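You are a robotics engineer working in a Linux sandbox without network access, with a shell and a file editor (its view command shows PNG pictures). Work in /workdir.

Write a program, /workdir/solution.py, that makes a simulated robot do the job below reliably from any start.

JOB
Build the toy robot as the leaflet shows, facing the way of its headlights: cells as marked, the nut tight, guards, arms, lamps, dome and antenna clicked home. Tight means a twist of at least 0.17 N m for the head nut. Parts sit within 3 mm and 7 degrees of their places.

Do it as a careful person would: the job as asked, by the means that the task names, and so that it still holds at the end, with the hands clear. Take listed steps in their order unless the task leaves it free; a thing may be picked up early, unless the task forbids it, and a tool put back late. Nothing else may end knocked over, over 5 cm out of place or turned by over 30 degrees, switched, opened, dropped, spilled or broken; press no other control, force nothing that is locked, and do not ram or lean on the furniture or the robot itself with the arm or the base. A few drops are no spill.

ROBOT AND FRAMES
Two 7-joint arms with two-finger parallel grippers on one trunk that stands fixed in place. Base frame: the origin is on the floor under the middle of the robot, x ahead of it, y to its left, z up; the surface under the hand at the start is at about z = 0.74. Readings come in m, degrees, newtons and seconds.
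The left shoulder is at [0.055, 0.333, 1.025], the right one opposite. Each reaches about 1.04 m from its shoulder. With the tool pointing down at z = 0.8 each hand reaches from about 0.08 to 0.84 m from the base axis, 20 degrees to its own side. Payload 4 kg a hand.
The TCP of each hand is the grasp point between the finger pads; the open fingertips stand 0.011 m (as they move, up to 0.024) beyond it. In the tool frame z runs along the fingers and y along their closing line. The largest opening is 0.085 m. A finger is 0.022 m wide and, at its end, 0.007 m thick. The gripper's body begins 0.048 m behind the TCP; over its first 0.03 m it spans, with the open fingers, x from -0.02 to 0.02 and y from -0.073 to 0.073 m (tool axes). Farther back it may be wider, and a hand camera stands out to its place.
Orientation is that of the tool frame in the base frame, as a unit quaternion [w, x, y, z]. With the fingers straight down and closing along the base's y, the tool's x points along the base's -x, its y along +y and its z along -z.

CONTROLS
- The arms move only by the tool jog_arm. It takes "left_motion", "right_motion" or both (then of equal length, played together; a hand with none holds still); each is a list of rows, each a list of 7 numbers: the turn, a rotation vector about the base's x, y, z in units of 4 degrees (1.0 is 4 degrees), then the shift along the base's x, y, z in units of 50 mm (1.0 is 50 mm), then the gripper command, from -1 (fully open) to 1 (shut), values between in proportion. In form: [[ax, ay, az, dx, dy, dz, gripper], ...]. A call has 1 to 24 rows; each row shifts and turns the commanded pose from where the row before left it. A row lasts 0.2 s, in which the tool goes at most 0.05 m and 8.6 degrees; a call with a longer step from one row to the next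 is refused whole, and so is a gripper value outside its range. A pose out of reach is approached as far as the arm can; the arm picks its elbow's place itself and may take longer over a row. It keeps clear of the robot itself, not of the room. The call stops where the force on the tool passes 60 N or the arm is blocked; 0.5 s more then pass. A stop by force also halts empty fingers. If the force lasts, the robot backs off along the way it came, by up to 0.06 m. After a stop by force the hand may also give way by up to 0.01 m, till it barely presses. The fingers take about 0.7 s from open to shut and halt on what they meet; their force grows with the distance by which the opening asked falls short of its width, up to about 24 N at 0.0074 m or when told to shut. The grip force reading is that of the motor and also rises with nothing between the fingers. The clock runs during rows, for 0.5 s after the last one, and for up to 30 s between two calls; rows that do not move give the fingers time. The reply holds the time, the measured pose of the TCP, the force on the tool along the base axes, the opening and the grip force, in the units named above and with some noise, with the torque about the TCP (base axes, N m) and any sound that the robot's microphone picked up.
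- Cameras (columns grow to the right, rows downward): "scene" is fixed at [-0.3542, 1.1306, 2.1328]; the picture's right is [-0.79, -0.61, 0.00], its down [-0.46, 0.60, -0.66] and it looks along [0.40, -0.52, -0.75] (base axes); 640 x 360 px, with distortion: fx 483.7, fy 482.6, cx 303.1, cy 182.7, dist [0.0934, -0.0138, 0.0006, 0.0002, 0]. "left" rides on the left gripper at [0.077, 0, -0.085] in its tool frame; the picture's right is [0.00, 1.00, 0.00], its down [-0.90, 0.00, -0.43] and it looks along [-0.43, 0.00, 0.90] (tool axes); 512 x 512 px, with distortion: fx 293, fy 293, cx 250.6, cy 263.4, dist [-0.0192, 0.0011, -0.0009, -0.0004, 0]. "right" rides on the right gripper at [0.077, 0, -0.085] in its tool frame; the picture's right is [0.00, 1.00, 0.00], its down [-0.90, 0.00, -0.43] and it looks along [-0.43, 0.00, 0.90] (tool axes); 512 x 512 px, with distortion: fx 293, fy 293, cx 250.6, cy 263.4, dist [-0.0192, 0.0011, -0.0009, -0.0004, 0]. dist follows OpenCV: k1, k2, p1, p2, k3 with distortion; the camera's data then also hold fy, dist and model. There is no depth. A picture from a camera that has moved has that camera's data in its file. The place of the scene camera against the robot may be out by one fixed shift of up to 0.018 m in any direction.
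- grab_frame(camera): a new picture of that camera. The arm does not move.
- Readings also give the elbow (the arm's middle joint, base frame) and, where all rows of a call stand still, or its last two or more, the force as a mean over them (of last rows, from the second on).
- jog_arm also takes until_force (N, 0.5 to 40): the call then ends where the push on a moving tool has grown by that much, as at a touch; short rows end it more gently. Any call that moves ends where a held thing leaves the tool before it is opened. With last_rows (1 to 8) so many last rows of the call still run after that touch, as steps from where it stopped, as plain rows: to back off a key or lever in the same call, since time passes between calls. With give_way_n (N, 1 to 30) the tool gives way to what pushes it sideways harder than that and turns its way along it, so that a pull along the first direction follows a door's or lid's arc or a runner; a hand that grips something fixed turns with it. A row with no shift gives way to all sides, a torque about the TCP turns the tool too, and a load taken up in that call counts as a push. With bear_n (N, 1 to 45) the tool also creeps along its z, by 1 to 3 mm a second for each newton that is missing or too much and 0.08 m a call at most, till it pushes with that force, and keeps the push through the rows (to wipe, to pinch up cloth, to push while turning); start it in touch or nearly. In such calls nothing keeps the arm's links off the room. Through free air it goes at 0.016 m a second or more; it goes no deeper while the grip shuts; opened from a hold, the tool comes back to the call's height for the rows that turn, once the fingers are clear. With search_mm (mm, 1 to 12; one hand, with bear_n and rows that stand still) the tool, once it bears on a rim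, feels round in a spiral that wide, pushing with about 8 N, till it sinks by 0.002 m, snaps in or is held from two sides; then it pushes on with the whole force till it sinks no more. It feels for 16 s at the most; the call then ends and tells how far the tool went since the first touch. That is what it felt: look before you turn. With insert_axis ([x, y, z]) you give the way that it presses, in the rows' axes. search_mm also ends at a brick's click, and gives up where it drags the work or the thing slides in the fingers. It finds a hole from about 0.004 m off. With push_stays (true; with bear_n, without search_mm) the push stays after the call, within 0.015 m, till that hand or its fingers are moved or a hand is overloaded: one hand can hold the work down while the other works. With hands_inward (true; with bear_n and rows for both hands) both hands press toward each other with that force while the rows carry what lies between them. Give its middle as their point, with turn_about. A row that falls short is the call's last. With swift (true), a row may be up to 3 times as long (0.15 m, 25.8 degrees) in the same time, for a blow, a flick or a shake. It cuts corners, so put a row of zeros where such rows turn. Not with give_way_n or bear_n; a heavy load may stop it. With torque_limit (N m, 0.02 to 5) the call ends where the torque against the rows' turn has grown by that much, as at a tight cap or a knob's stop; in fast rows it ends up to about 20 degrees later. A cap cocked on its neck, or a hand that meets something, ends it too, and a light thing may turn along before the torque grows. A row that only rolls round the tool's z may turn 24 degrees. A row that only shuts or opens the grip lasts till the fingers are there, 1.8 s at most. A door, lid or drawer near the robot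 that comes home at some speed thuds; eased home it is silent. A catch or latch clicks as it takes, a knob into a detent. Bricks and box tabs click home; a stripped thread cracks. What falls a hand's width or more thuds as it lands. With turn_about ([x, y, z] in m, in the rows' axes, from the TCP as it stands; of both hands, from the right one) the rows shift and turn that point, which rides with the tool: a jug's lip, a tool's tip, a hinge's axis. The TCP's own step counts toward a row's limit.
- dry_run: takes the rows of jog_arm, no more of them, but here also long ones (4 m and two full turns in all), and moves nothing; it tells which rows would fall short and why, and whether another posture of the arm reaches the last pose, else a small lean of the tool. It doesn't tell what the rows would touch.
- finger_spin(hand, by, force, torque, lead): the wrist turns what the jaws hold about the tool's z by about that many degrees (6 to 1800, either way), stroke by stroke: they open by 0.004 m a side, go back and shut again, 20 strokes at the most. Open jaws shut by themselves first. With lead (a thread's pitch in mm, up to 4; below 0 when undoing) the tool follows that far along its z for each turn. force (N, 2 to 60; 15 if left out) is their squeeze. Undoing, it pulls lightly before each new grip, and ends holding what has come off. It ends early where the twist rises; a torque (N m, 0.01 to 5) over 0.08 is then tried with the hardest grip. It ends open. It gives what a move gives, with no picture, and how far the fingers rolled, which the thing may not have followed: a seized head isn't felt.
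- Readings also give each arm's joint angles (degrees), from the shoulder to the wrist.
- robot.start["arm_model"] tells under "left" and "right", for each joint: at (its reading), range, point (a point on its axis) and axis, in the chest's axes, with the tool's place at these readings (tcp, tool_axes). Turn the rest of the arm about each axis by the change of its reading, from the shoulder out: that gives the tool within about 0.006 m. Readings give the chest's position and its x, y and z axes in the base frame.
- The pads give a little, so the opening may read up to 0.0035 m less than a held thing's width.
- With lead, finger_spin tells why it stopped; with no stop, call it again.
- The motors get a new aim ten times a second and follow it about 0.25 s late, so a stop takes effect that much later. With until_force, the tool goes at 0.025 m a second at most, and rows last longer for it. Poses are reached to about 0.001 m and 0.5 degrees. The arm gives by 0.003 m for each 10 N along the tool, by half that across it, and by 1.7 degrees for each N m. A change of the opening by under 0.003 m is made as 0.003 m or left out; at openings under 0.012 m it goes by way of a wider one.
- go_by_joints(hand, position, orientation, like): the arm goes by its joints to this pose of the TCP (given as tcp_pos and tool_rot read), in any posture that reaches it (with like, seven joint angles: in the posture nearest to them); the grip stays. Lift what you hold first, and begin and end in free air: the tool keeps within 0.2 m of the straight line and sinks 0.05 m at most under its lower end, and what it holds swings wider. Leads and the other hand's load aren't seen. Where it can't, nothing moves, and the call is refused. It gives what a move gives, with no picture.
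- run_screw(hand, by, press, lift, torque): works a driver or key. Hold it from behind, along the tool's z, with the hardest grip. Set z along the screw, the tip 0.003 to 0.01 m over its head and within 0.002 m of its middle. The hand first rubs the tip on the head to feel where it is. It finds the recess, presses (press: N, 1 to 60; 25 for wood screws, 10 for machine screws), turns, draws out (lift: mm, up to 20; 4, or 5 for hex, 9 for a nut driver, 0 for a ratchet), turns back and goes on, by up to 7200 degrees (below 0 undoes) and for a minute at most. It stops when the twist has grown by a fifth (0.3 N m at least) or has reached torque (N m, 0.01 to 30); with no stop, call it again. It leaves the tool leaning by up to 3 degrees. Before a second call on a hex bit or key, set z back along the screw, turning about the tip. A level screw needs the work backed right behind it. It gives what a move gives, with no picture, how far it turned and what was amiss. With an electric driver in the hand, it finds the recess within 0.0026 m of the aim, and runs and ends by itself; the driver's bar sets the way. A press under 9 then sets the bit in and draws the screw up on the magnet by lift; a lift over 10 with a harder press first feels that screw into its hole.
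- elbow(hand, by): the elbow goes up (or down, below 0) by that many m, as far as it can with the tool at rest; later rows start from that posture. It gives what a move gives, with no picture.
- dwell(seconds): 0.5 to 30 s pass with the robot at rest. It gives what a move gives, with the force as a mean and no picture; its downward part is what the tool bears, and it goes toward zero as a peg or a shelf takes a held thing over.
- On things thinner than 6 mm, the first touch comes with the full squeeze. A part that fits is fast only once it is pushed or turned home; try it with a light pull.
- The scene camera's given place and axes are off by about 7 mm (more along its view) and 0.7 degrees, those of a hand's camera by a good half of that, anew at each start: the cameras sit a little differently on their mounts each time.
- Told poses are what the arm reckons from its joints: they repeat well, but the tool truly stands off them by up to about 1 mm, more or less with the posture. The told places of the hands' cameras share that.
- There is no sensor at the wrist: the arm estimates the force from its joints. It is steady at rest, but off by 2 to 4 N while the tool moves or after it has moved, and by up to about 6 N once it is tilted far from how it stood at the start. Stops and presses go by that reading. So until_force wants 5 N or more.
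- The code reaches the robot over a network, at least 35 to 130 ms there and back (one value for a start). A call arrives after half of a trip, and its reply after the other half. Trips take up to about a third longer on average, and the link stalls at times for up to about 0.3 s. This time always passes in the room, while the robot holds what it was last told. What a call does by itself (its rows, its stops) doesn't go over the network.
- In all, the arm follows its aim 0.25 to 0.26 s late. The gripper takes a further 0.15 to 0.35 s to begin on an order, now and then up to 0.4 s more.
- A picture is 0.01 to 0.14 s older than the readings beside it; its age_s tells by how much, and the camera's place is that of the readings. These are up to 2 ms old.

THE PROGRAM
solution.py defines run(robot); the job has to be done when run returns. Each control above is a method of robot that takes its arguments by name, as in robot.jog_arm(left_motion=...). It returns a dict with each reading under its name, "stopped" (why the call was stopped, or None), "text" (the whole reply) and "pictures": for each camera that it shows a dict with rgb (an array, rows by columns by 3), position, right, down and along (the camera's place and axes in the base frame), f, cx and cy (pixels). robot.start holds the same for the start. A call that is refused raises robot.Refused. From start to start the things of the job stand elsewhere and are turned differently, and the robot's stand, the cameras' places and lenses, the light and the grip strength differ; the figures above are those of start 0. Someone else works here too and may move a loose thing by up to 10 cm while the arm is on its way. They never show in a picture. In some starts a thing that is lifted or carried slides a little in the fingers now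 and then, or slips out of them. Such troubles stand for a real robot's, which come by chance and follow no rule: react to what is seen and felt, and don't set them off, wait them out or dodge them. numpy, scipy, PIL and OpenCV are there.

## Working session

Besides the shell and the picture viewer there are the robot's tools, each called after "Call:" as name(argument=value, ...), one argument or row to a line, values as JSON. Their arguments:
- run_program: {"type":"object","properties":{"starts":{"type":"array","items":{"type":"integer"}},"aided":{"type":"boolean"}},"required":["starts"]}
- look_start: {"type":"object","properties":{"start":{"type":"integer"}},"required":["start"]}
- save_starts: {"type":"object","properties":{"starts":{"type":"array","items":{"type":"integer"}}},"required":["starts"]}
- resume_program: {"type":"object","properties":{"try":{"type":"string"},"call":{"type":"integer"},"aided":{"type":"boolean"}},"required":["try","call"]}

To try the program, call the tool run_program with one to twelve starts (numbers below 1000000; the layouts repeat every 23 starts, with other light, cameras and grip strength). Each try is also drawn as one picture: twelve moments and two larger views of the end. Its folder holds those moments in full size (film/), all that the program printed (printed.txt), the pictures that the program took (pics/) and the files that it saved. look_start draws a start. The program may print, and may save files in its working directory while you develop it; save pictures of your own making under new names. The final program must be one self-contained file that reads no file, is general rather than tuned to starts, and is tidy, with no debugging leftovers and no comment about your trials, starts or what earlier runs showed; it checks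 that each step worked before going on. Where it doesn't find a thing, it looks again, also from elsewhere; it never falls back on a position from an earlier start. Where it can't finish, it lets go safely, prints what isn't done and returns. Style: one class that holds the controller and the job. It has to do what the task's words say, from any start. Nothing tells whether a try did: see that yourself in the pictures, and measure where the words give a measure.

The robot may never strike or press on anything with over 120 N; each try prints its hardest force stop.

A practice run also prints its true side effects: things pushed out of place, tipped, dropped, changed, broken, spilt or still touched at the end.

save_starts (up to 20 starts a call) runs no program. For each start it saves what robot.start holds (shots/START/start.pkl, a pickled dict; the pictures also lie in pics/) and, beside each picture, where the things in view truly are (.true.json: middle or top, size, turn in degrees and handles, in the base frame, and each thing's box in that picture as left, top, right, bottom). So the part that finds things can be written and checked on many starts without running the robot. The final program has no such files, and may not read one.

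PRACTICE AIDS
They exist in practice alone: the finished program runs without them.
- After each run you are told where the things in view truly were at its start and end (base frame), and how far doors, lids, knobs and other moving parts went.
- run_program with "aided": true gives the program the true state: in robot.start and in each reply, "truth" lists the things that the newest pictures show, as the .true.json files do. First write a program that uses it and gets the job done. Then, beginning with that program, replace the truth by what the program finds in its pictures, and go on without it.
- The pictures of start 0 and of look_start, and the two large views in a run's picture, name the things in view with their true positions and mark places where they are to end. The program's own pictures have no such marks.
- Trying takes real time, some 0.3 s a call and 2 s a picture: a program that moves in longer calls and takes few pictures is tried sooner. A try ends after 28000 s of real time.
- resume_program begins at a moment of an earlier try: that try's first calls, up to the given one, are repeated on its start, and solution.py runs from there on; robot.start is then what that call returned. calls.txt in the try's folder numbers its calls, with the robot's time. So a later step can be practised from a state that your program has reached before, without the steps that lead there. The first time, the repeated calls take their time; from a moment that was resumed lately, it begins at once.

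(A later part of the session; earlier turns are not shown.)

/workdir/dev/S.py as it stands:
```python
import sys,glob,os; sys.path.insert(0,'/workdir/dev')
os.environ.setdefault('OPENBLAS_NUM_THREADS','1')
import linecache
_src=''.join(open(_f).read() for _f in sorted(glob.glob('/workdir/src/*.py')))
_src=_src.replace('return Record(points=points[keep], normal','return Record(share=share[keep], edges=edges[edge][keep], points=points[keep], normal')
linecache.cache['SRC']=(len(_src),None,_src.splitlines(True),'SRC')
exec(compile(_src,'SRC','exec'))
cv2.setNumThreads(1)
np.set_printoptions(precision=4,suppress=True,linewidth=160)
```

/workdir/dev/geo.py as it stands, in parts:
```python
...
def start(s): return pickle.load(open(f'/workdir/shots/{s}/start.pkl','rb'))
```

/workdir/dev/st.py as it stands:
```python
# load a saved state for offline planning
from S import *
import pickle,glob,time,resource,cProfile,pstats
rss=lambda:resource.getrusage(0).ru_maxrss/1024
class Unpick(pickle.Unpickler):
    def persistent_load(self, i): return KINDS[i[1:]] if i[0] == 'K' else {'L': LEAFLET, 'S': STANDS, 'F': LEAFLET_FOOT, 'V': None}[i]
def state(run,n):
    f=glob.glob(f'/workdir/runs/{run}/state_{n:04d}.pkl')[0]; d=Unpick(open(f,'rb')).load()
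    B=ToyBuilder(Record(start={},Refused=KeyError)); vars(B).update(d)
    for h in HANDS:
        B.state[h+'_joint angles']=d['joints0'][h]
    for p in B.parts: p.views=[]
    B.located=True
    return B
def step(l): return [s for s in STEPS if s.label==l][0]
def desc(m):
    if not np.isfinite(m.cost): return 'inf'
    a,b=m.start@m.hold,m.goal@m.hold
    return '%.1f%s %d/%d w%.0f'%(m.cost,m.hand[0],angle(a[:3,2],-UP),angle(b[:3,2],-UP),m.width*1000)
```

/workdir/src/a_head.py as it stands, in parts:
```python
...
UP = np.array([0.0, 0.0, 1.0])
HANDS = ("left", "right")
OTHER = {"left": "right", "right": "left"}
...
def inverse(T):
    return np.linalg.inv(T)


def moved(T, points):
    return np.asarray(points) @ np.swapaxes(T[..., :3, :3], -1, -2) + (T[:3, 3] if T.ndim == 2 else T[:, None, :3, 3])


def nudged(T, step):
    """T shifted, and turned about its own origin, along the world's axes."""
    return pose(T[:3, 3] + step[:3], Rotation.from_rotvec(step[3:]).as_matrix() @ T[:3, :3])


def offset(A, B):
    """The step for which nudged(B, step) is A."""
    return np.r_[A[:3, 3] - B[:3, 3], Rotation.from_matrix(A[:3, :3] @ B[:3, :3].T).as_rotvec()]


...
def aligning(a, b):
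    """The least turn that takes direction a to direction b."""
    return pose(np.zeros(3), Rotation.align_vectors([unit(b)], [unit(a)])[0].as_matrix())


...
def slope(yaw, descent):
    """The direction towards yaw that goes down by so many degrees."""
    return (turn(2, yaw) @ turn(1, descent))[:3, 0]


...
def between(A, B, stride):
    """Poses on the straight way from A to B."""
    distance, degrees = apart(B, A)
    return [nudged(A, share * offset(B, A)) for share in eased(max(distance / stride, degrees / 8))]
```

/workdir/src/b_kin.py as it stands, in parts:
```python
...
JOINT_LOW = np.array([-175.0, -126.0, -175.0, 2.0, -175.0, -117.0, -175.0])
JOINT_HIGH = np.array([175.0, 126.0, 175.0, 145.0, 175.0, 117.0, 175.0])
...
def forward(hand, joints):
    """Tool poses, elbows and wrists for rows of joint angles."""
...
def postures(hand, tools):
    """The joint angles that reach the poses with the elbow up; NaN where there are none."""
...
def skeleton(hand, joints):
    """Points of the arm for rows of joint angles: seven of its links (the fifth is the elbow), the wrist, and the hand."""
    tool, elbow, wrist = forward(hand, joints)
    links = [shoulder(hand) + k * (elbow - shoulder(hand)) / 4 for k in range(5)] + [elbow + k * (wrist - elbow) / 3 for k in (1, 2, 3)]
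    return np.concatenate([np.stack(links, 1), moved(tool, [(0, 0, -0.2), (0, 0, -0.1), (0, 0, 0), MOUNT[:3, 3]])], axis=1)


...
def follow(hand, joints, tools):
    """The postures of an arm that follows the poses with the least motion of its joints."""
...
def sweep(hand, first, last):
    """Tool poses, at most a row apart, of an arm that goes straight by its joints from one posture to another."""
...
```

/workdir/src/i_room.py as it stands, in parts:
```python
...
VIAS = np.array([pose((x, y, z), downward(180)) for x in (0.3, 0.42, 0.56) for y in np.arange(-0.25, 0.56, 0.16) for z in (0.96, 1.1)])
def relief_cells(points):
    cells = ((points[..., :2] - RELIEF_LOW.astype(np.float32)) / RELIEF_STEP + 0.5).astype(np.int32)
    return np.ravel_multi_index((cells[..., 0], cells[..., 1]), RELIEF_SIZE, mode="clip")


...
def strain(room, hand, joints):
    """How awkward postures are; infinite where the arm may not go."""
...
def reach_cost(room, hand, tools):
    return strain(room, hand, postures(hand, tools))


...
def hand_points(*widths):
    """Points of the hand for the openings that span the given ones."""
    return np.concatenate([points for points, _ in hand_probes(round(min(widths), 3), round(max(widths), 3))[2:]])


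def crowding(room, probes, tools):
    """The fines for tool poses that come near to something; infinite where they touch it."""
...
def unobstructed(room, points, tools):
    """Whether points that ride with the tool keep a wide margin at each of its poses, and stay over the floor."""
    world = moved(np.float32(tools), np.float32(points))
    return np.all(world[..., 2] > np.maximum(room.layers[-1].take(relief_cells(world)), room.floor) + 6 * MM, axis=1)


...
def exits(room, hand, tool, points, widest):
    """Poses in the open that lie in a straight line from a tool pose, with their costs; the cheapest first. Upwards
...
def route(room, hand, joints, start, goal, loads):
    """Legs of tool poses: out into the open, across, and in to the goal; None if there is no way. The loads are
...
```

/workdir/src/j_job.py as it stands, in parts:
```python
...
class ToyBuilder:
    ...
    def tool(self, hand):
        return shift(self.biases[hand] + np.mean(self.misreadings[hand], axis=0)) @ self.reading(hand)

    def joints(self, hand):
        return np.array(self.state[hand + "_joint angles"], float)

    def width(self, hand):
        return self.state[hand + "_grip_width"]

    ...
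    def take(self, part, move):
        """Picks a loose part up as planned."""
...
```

```bash
cd /workdir/dev; cat > q21.py <<'E'
from st import *
import sys
def setup(run,n):
    B=state(run,n)
    for h in HANDS:
        T=forward(h,B.joints(h))[0][0]; B.state[h+'_tcp_pos']=T[:3,3]; B.state[h+'_tool_rot']=np.roll(Rotation.from_matrix(T[:3,:3]).as_quat(),1)
        B.state[h+'_grip_width']=B.held.width if B.held and B.held.hand==h else .085
        B.misreadings[h]=[np.zeros(3)]; B.biases[h]=np.zeros(3)
    return B
def explain(B,hand,goal,opening=0.085):
    holding=B.held and B.held.hand==hand
    widths = B.width(hand), B.width(hand) if holding else opening
    loads = [hand_points(widths[0]), hand_points(*widths), hand_points(widths[1])]
    if holding: loads = [np.r_[points, moved(inverse(B.held.hold), B.held.kind.shape.cloud[::7])] for points in loads]
    room=B.room(B.held,parked=False); start=B.tool(hand)
    print('joints',B.joints(hand),'posture',postures(hand,start),'start',start[:3,3],'goal',goal[:3,3],postures(hand,goal))
    print('other',B.joints(OTHER[hand]))
    for nm,e in (('outs',exits(room,hand,start,*loads[:2])),('backs',exits(room,hand,goal,loads[2],loads[1]))):
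        print(nm); [print('   %.2f'%c,t[:3,3],postures(hand,t)[0].round()) for c,t in e]
    t=time.time(); r=route(room,hand,B.joints(hand),start,goal,loads); print('route',r and [len(l) for l in r],'%.1fs'%(time.time()-t))
    return room,loads
if __name__=='__main__':
    for run,n,j in (('024_start217',716,[-15.92,67.07,0,87.73,-41.43,90.65,162.77]),('024_start221',181,[14.29,60.7,0,62.75,-6.8,101.08,-8.24]),('024_start223',182,[22.42,62.07,0.,59.84,-5.18,102.82,-6.24])):
        B=setup(run,n); explain(B,'left',forward('left',np.array(j))[0][0])
    B=setup('024_start213',698); explain(B,'right',forward('right',np.array([63.41,30.15,0,113.31,13.4,31.56,117.89]))[0][0],0.025)
E
./py q21.py
```

```text
joints [ 71.4  63.5  -4.1  45.7   3.8  71.2 -83.4] posture [[ 72.7666  63.3358   0.      45.8136  -0.073   71.1534 -81.6655]] start [ 0.2574 -0.3116  0.8012] goal [0.4145 0.2169 0.8089] [[-15.92  67.07   0.    87.73 -41.43  90.65 162.77]]
other [31.2 10.3 33.1 88.4 -5.6 83.2  2. ]
outs
   0.87 [ 0.2777 -0.2914  0.8422] [ 71.  59.   0.  48.  -0.  73. -79.]
   0.92 [ 0.2574 -0.3116  0.8512] [ 73.  61.   0.  42.  -0.  77. -82.]
   1.12 [ 0.2575 -0.3119  0.8512] [ 73.  61.   0.  42.  -0.  77. -82.]
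   1.12 [ 0.2575 -0.3119  0.8512] [ 73.  61.   0.  42.  -0.  77. -82.]
   1.12 [ 0.2575 -0.3119  0.8512] [ 73.  61.   0.  43.  -0.  77. -82.]
   1.12 [ 0.2574 -0.283   0.8422] [ 72.  56.   0.  54.  -0.  70. -81.]
   1.12 [ 0.2574 -0.3116  0.8512] [ 73.  61.   0.  43.  -0.  77. -82.]
   1.12 [ 0.2574 -0.3116  0.8512] [ 73.  60.   0.  43.  -0.  77. -82.]
backs
   0.56 [0.4145 0.2169 0.8489] [-16.  62.   0.  89. -41.  93. 161.]
   0.57 [0.4145 0.2169 0.8489] [-11.  46.   0. 100. -36.  73. 154.]
   0.59 [0.4716 0.3158 0.846 ] [  2.  29.   0. 110.  -0.  41. 118.]
   0.63 [0.4145 0.2169 0.8989] [-16.  56.   0.  91. -42.  96. 158.]
   0.68 [0.4145 0.2169 0.8489] [-14.  54.   0.  95. -39.  83. 158.]
   0.70 [0.4432 0.2169 0.8499] [-15.  64.   0.  83. -42.  96. 157.]
   0.71 [0.4348 0.1966 0.8499] [-13.  63.   0.  86. -44.  94. 158.]
   0.73 [0.4764 0.324  0.8491] [-16.  44.   0.  90. -23.  73. 148.]
route None 1.3s
joints [  10.3   33.9   14.2  128.5   14.9   43.3 -154.6] posture [[  -0.2528   33.5944    0.      128.1077   23.7048   45.8837 -165.207 ]] start [0.2656 0.419  0.8087] goal [0.4514 0.192  0.8388] [[ 14.29  60.7    0.    62.75  -6.8  101.08  -8.24]]
other [14.2  9.5 12.1 88.1 -2.1 82.7 -2.1]
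outs
   0.78 [0.368  0.5215 0.8475] [ -13.   37.    0.  105.   25.   62. -148.]
   0.94 [0.4105 0.419  0.8475] [  -0.   39.    0.   99.   18.   68. -155.]
   1.22 [0.2943 0.419  0.8496] [  -0.   29.    0.  121.   20.   56. -160.]
   1.25 [0.368  0.3166 0.8475] [  13.   37.    0.  105.   12.   67. -165.]
   1.28 [0.2859 0.4393 0.8496] [  -4.   29.    0.  123.   22.   55. -158.]
   1.29 [0.2859 0.4047 0.852 ] [  -4.   20.    0.  130.   16.   45. -153.]
   1.30 [0.2859 0.4047 0.852 ] [  -1.   24.    0.  126.   18.   50. -158.]
   1.36 [0.2859 0.4047 0.852 ] [   2.   28.    0.  123.   19.   56. -161.]
backs
route None 0.2s
joints [-34.8  26.6 -14.2 133.8   1.8  34.3 157.1] posture [[-23.8257  25.5706   0.     134.1893  -8.2259  34.7003 168.6191]] start [0.2671 0.3926 0.8106] goal [0.4387 0.143  0.8371] [[ 22.42  62.07   0.    59.84  -5.18 102.82  -6.24]]
other [34.1 10.4 36.4 88.6 -5.8 83.3  2.9]
outs
   0.82 [0.3764 0.2833 0.852 ] [ -1.  26.   0. 117. -13.  49. 148.]
   1.34 [0.2958 0.3926 0.8516] [-22.  21.   0. 127.  -7.  46. 165.]
   1.45 [0.2874 0.3723 0.8516] [-19.  20.   0. 130.  -8.  45. 163.]
   1.51 [0.3764 0.5019 0.852 ] [-31.  32.   0. 105.  -3.  58. 171.]
   1.55 [0.2874 0.4129 0.8516] [-26.  21.   0. 127.  -6.  46. 168.]
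   1.62 [0.2671 0.3926 0.9106] [-24.  10.   0. 127.  -6.  57. 165.]
   1.68 [0.2671 0.3926 0.9606] [-24.   5.   0. 121.  -5.  68. 164.]
   1.68 [0.2671 0.3926 0.8606] [-24.  17.   0. 131.  -6.  46. 166.]
backs
route None 0.2s
joints [23.2  9.7 22.9 88.4 -3.7 82.9 -0.1] posture [[ 4.4145  9.7107 -0.     87.7748  0.0724 82.753  -4.4027]] start [ 0.4401 -0.2998  1.0893] goal [0.2845 0.0373 0.8306] [[ 63.41  30.15  -0.   113.31  13.4   31.56 117.89]]
other [-11.8  15.2  31.8  82.4  -7.9  84.7  13.5]
outs
   0.03 [ 0.4401 -0.2998  1.0893] [ 4. 10. -0. 88.  0. 83. -4.]
   0.18 [ 0.4401 -0.2998  1.1393] [ 4.  9. -0. 79.  0. 92. -4.]
   0.35 [ 0.4401 -0.2998  1.1293] [ 4.  9. -0. 81.  0. 90. -4.]
   0.35 [ 0.4401 -0.2998  1.1293] [ 4.  9. -0. 81.  0. 90. -4.]
   0.35 [ 0.4403 -0.2998  1.1293] [ 4.  9. -0. 81.  0. 90. -4.]
   0.35 [ 0.4403 -0.2998  1.1293] [ 4.  9. -0. 81.  0. 90. -4.]
   0.35 [ 0.4403 -0.2998  1.1293] [ 4.  9. -0. 81.  0. 90. -4.]
   0.35 [ 0.4631 -0.2998  1.1221] [ 4. 13. -0. 78.  0. 89. -4.]
backs
   0.06 [0.2845 0.0373 0.8406] [ 63.  29.  -0. 113.  13.  33. 119.]
   0.21 [0.2845 0.0373 0.8906] [ 63.  24.  -0. 109.  10.  42. 122.]
   0.35 [0.2845 0.0373 0.8706] [ 63.  26.  -0. 110.   9.  40. 123.]
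   0.35 [0.2845 0.0373 0.8706] [ 62.  26.  -0. 109.   7.  41. 126.]
   0.35 [0.2784 0.0359 0.8702] [ 64.  25.  -0. 112.  11.  38. 120.]
   0.35 [0.2784 0.0359 0.8702] [ 63.  26.  -0. 111.   9.  39. 122.]
   0.35 [0.2784 0.0359 0.8702] [ 62.  26.  -0. 110.   7.  41. 125.]
   0.35 [0.2845 0.0602 0.8634] [ 65.  28.  -0. 107.  11.  39. 119.]
route None 0.5s
```

```bash
cd /workdir/dev; cat > q22.py <<'E'
from q21 import *
import collections
def why(room,hand,joints):
    points = skeleton(hand, np.nan_to_num(joints))
    spare = np.minimum(joints - JOINT_LOW, JOINT_HIGH - joints) - (0, 0, 0, 3, 0, 4, 0)
    r=[]
    if np.isnan(joints).any(): r.append('nan')
    if (spare.min(1)<=2).any(): r.append('limit%d'%(np.nanargmin(spare)%7+1))
    if (points[:,4,1]>=.62).any(): r.append('elbowy')
    if (points[:,4,2]<=1.12).any(): r.append('elbowz')
    if (points[:,7,0]<=.17).any(): r.append('wristx')
    if not np.all(points[:, 2:7, 2] > room.links.take(relief_cells(points[:, 2:7]))): r.append('links')
    if (cdist(points.reshape(-1, 3), room.arms[OTHER[hand]]).min()<=.16): r.append('other')
    return r
def legs(B,hand,goal,opening=.085):
    room,loads=explain(B,hand,goal,opening); start=B.tool(hand); joints=B.joints(hand)
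    outs, backs = exits(room, hand, start, *loads[:2]), exits(room, hand, goal, loads[2], loads[1])
    vias = postures(hand, VIAS); vias[:, 6] = (joints[6] + postures(hand, goal)[0, 6]) / 2
    vias = vias[np.isfinite(strain(room, hand, vias))]; vias=vias[unobstructed(room, loads[1], forward(hand, vias)[0])]
    O=[follow(hand, joints, between(start, tool, 0.03))[-1] for _, tool in outs]; Bk=postures(hand, [tool for _, tool in backs])
    def leg(a,b):
        tools=sweep(hand,a,b)
        if not unobstructed(room, loads[1][::2], tools).all(): return 'hit'
        track=follow(hand,a,tools); w=why(room,hand,track[min(4,len(track)-1):])
        return ','.join(w) or ('far' if np.abs(track[-1]-b).max()>=100 else 'ok')
    print('vias',len(vias))
    for nm,X,Y in (('out-back',O,Bk),('out-via',O,vias),('via-back',vias,Bk),('via-via',vias,vias)):
        print(nm,collections.Counter(leg(a,b) for a in X for b in Y if a is not b and np.abs(a-b).max()>0))
    ok=[forward(hand,v)[0][0,:3,3].round(2).tolist() for v in vias if any(leg(a,v)=='ok' for a in O)]; print('from outs',ok)
    ok=[forward(hand,v)[0][0,:3,3].round(2).tolist() for v in vias if any(leg(v,b)=='ok' for b in Bk)]; print('to backs',ok)
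if __name__=='__main__':
    B=setup('024_start217',716); legs(B,'left',forward('left',np.array([-15.92,67.07,0,87.73,-41.43,90.65,162.77]))[0][0])
    B=setup('024_start213',698); legs(B,'right',forward('right',np.array([63.41,30.15,0,113.31,13.4,31.56,117.89]))[0][0],0.025)
    for run,n,j in (('024_start221',181,[14.29,60.7,0,62.75,-6.8,101.08,-8.24]),('024_start223',182,[22.42,62.07,0.,59.84,-5.18,102.82,-6.24])):
        B=setup(run,n); tool=forward('left',np.array(j))[0][0]; room,loads=explain(B,'left',tool); print(tool[:3,:3],B.toy['base'].T[:3,3])
        righting, shares = offset(aligning(tool[:3, 2], -UP), np.eye(4))[3:], np.linspace(0, 1, 25)
        ways = [np.r_[0.24 * direction, part * righting] for direction in (UP, -tool[:3, 2]) for part in (0, 1, 2)]
        ways += [np.r_[0.24 * slope(yaw, descent), 0, 0, 0] for yaw in range(0, 360, 45) for descent in (-55, -15)]
        for k,way in enumerate(ways):
            line = np.array([nudged(tool, share * way) for share in shares])
            fines, reach = crowding(room, [(loads[0], (4, 0.4, 0.05))], line), reach_cost(room, 'left', line)
            print(k,''.join('X' if f>=4 else '.' for f in fines),''.join('X' if np.isinf(f) else '.' for f in reach),''.join('.' if f else 'X' for f in unobstructed(room,loads[1],line)))
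E
./py q22.py | grep -v "^   [0-9]"
```

```text
joints [ 71.4  63.5  -4.1  45.7   3.8  71.2 -83.4] posture [[ 72.7666  63.3358   0.      45.8136  -0.073   71.1534 -81.6655]] start [ 0.2574 -0.3116  0.8012] goal [0.4145 0.2169 0.8089] [[-15.92  67.07   0.    87.73 -41.43  90.65 162.77]]
other [31.2 10.3 33.1 88.4 -5.6 83.2  2. ]
outs
backs
route None 1.3s
vias 26
out-back Counter({'hit': 64})
out-via Counter({'other': 135, 'hit': 73})
via-back Counter({'ok': 184, 'hit': 24})
via-via Counter({'ok': 610, 'hit': 36, 'other': 4})
from outs []
to backs [[0.3, 0.07, 0.96], [0.3, 0.07, 1.1], [0.3, 0.23, 0.96], [0.3, 0.23, 1.1], [0.3, 0.39, 0.96], [0.3, 0.39, 1.1], [0.3, 0.55, 0.96], [0.3, 0.55, 1.1], [0.42, 0.07, 1.1], [0.42, 0.23, 0.96], [0.42, 0.23, 1.1], [0.42, 0.39, 0.96], [0.42, 0.39, 1.1], [0.42, 0.55, 0.96], [0.42, 0.55, 1.1], [0.56, -0.09, 0.96], [0.56, 0.07, 0.96], [0.56, 0.07, 1.1], [0.56, 0.23, 0.96], [0.56, 0.23, 1.1], [0.56, 0.39, 0.96], [0.56, 0.39, 1.1], [0.56, 0.55, 0.96], [0.56, 0.55, 1.1]]
joints [23.2  9.7 22.9 88.4 -3.7 82.9 -0.1] posture [[ 4.4145  9.7107 -0.     87.7748  0.0724 82.753  -4.4027]] start [ 0.4401 -0.2998  1.0893] goal [0.2845 0.0373 0.8306] [[ 63.41  30.15  -0.   113.31  13.4   31.56 117.89]]
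other [-11.8  15.2  31.8  82.4  -7.9  84.7  13.5]
outs
backs
route None 0.4s
vias 18
out-back Counter({'hit': 64})
out-via Counter({'ok': 120, 'hit': 16, 'links': 8})
via-back Counter({'hit': 144})
via-via Counter({'ok': 237, 'hit': 58, 'links': 11})
from outs [[0.3, -0.25, 0.96], [0.3, -0.09, 0.96], [0.3, -0.09, 1.1], [0.3, 0.07, 0.96], [0.3, 0.07, 1.1], [0.42, -0.25, 0.96], [0.42, -0.25, 1.1], [0.42, -0.09, 0.96], [0.42, -0.09, 1.1], [0.42, 0.07, 1.1], [0.56, -0.25, 0.96], [0.56, -0.25, 1.1], [0.56, -0.09, 0.96], [0.56, -0.09, 1.1], [0.56, 0.07, 0.96]]
to backs []
joints [  10.3   33.9   14.2  128.5   14.9   43.3 -154.6] posture [[  -0.2528   33.5944    0.      128.1077   23.7048   45.8837 -165.207 ]] start [0.2656 0.419  0.8087] goal [0.4514 0.192  0.8388] [[ 14.29  60.7    0.    62.75  -6.8  101.08  -8.24]]
other [14.2  9.5 12.1 88.1 -2.1 82.7 -2.1]
outs
backs
route None 0.1s
[[ 0.7049 -0.0817 -0.7046]
 [-0.0559 -0.9967  0.0596]
 [-0.7071 -0.0026 -0.7071]] [0.4584 0.1916 0.7489]
0 ......................... .........XXXXXXXXXXXXXXXX XXXXXXXXXXXXXXXXXX.......
1 .XXXXXXXXXXXXXXXX........ ......................... XXXXXXXXXXXXXXXXXX.......
2 .XXXXXXXXXXXXXXXX........ ......................... XXXXXXXXXXXXXXXXXX.......
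3 .XXXXXX.................. .....XXXXXXXXXXXXXXXXXXXX XXXXXXXXX.........XXXXXXX
4 .XXXXX................... ......................... XXXXXXXX.................
5 .XXXXX................... ......................... XXXXXXX..................
6 .XXXXXXX................. ......XXXXXXXXXXXXXXXXXXX XXXXXXXXXXX..............
7 .XXXX......XXXXXXXXXXXXXX .....XXXXXXXXXXXXXXXXXXXX XXXXXXX.XXXXXXXXXXXXXXXXX
8 .XXXXXXXX................ .......XXXXXXXXXXXXXXXXXX XXXXXXXXXXXX.............
9 .XXXXX.........XXXXXXXXXX ........XXXXXXXXXXXXXXXXX XXXXXXXX..XXXXXXXXXXXXXXX
10 ...XXXXXXXX.............. .............XXXXXXXXXXXX XXXXXXXXXXXXXX...........
11 ..XXXXX.................. ......................... XXXXXXXXX................
12 .XXXXXXXXXXX............. ........................X XXXXXXXXXXXXXX...........
13 .XXXXXXXXXX.............. ......................... XXXXXXXXXXXXX............
14 .XXXXXXXXXX.............. ......................... XXXXXXXXXXXXXXXXXXX......
15 .XXXXXXXXXXXXXXXXX....... ......................... XXXXXXXXXXXXXXXXXXXX.....
16 .XXXXXXXXXXXX............ ...................XXXXXX XXXXXXXXXXXXXXX..........
17 .XXXXXXXXX............... ......................... XXXXXXXXXXXX.............
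18 ...XXXXXXXX.............. .........XXXXXXXXXXXXXXXX XXXXXXXXXXXXXX...........
19 ..XXXXX.................. ..............XXXXXXXXXXX XXXXXXXXX................
20 .XXXXXXXX................ ......XXXXXXXXXXXXXXXXXXX XXXXXXXXXXXXX............
21 .XXXXX................... ......XXXXXXXXXXXXXXXXXXX XXXXXXXX.................
joints [-34.8  26.6 -14.2 133.8   1.8  34.3 157.1] posture [[-23.8257  25.5706   0.     134.1893  -8.2259  34.7003 168.6191]] start [0.2671 0.3926 0.8106] goal [0.4387 0.143  0.8371] [[ 22.42  62.07   0.    59.84  -5.18 102.82  -6.24]]
other [34.1 10.4 36.4 88.6 -5.8 83.3  2.9]
outs
backs
route None 0.1s
[[ 0.6822 -0.2631 -0.6822]
 [-0.1859 -0.9648  0.1862]
 [-0.7072 -0.0002 -0.7071]] [0.4439 0.1416 0.7484]
0 ......................... ........XXXXXXXXXXXXXXXXX XXXXXXXXXXXXXXXXXX.......
1 ..XXXXXXXXXXXXXXX........ ......................... XXXXXXXXXXXXXXXXXX.......
2 .XXXXXXXXXXXXXXXX........ ......................... XXXXXXXXXXXXXXXXXX.......
3 .XXXXX................... ....XXXXXXXXXXXXXXXXXXXXX XXXXXXXXX............XXXX
4 .XXXXX................... ......................... XXXXXXXX.................
5 .XXXX.................... ......................... XXXXXXXX.................
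6 .XXXXXXX................. .....XXXXXXXXXXXXXXXXXXXX XXXXXXXXXXX..............
7 .XXXX........XXXXXXXXXXXX ....XXXXXXXXXXXXXXXXXXXXX XXXXXXX..XXXXXXXXXXXXXXXX
8 ..XXXXXXX................ .......XXXXXXXXXXXXXXXXXX XXXXXXXXXXXX.............
9 .XXXXX................XXX ........XXXXXXXXXXXXXXXXX XXXXXXXX........XXXXXXXXX
10 ...XXXXXXXXX............. .............XXXXXXXXXXXX XXXXXXXXXXXXXXX..........
11 ..XXXXXX................. ......................... XXXXXXXXXX...............
12 .XXXXXXXXXXX............. ........................X XXXXXXXXXXXXXX...........
13 .XXXXXXXXX............... ......................... XXXXXXXXXXXXXXX..........
14 .XXXXXXXXXXX............. ......................... XXXXXXXXXXXXXXXXXX.......
15 .XXXXXXXXXXXXXXXXXX...... ......................... XXXXXXXXXXXXXXXXXXXXX....
16 ..XXXXXXXXXXX............ ...............XXXXXXXXXX XXXXXXXXXXXXXXX..........
17 .XXXXXXXX................ ......................... XXXXXXXXXXX..............
18 ...XXXXXX................ .......XXXXXXXXXXXXXXXXXX XXXXXXXXXXXXX............
19 ..XXXX................... .........XXXXXXXXXXXXXXXX XXXXXXXX.................
20 .XXXXXXXX................ .....XXXXXXXXXXXXXXXXXXXX XXXXXXXXXXXX.............
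21 .XXXXX................... ....XXXXXXXXXXXXXXXXXXXXX XXXXXXX..................
```

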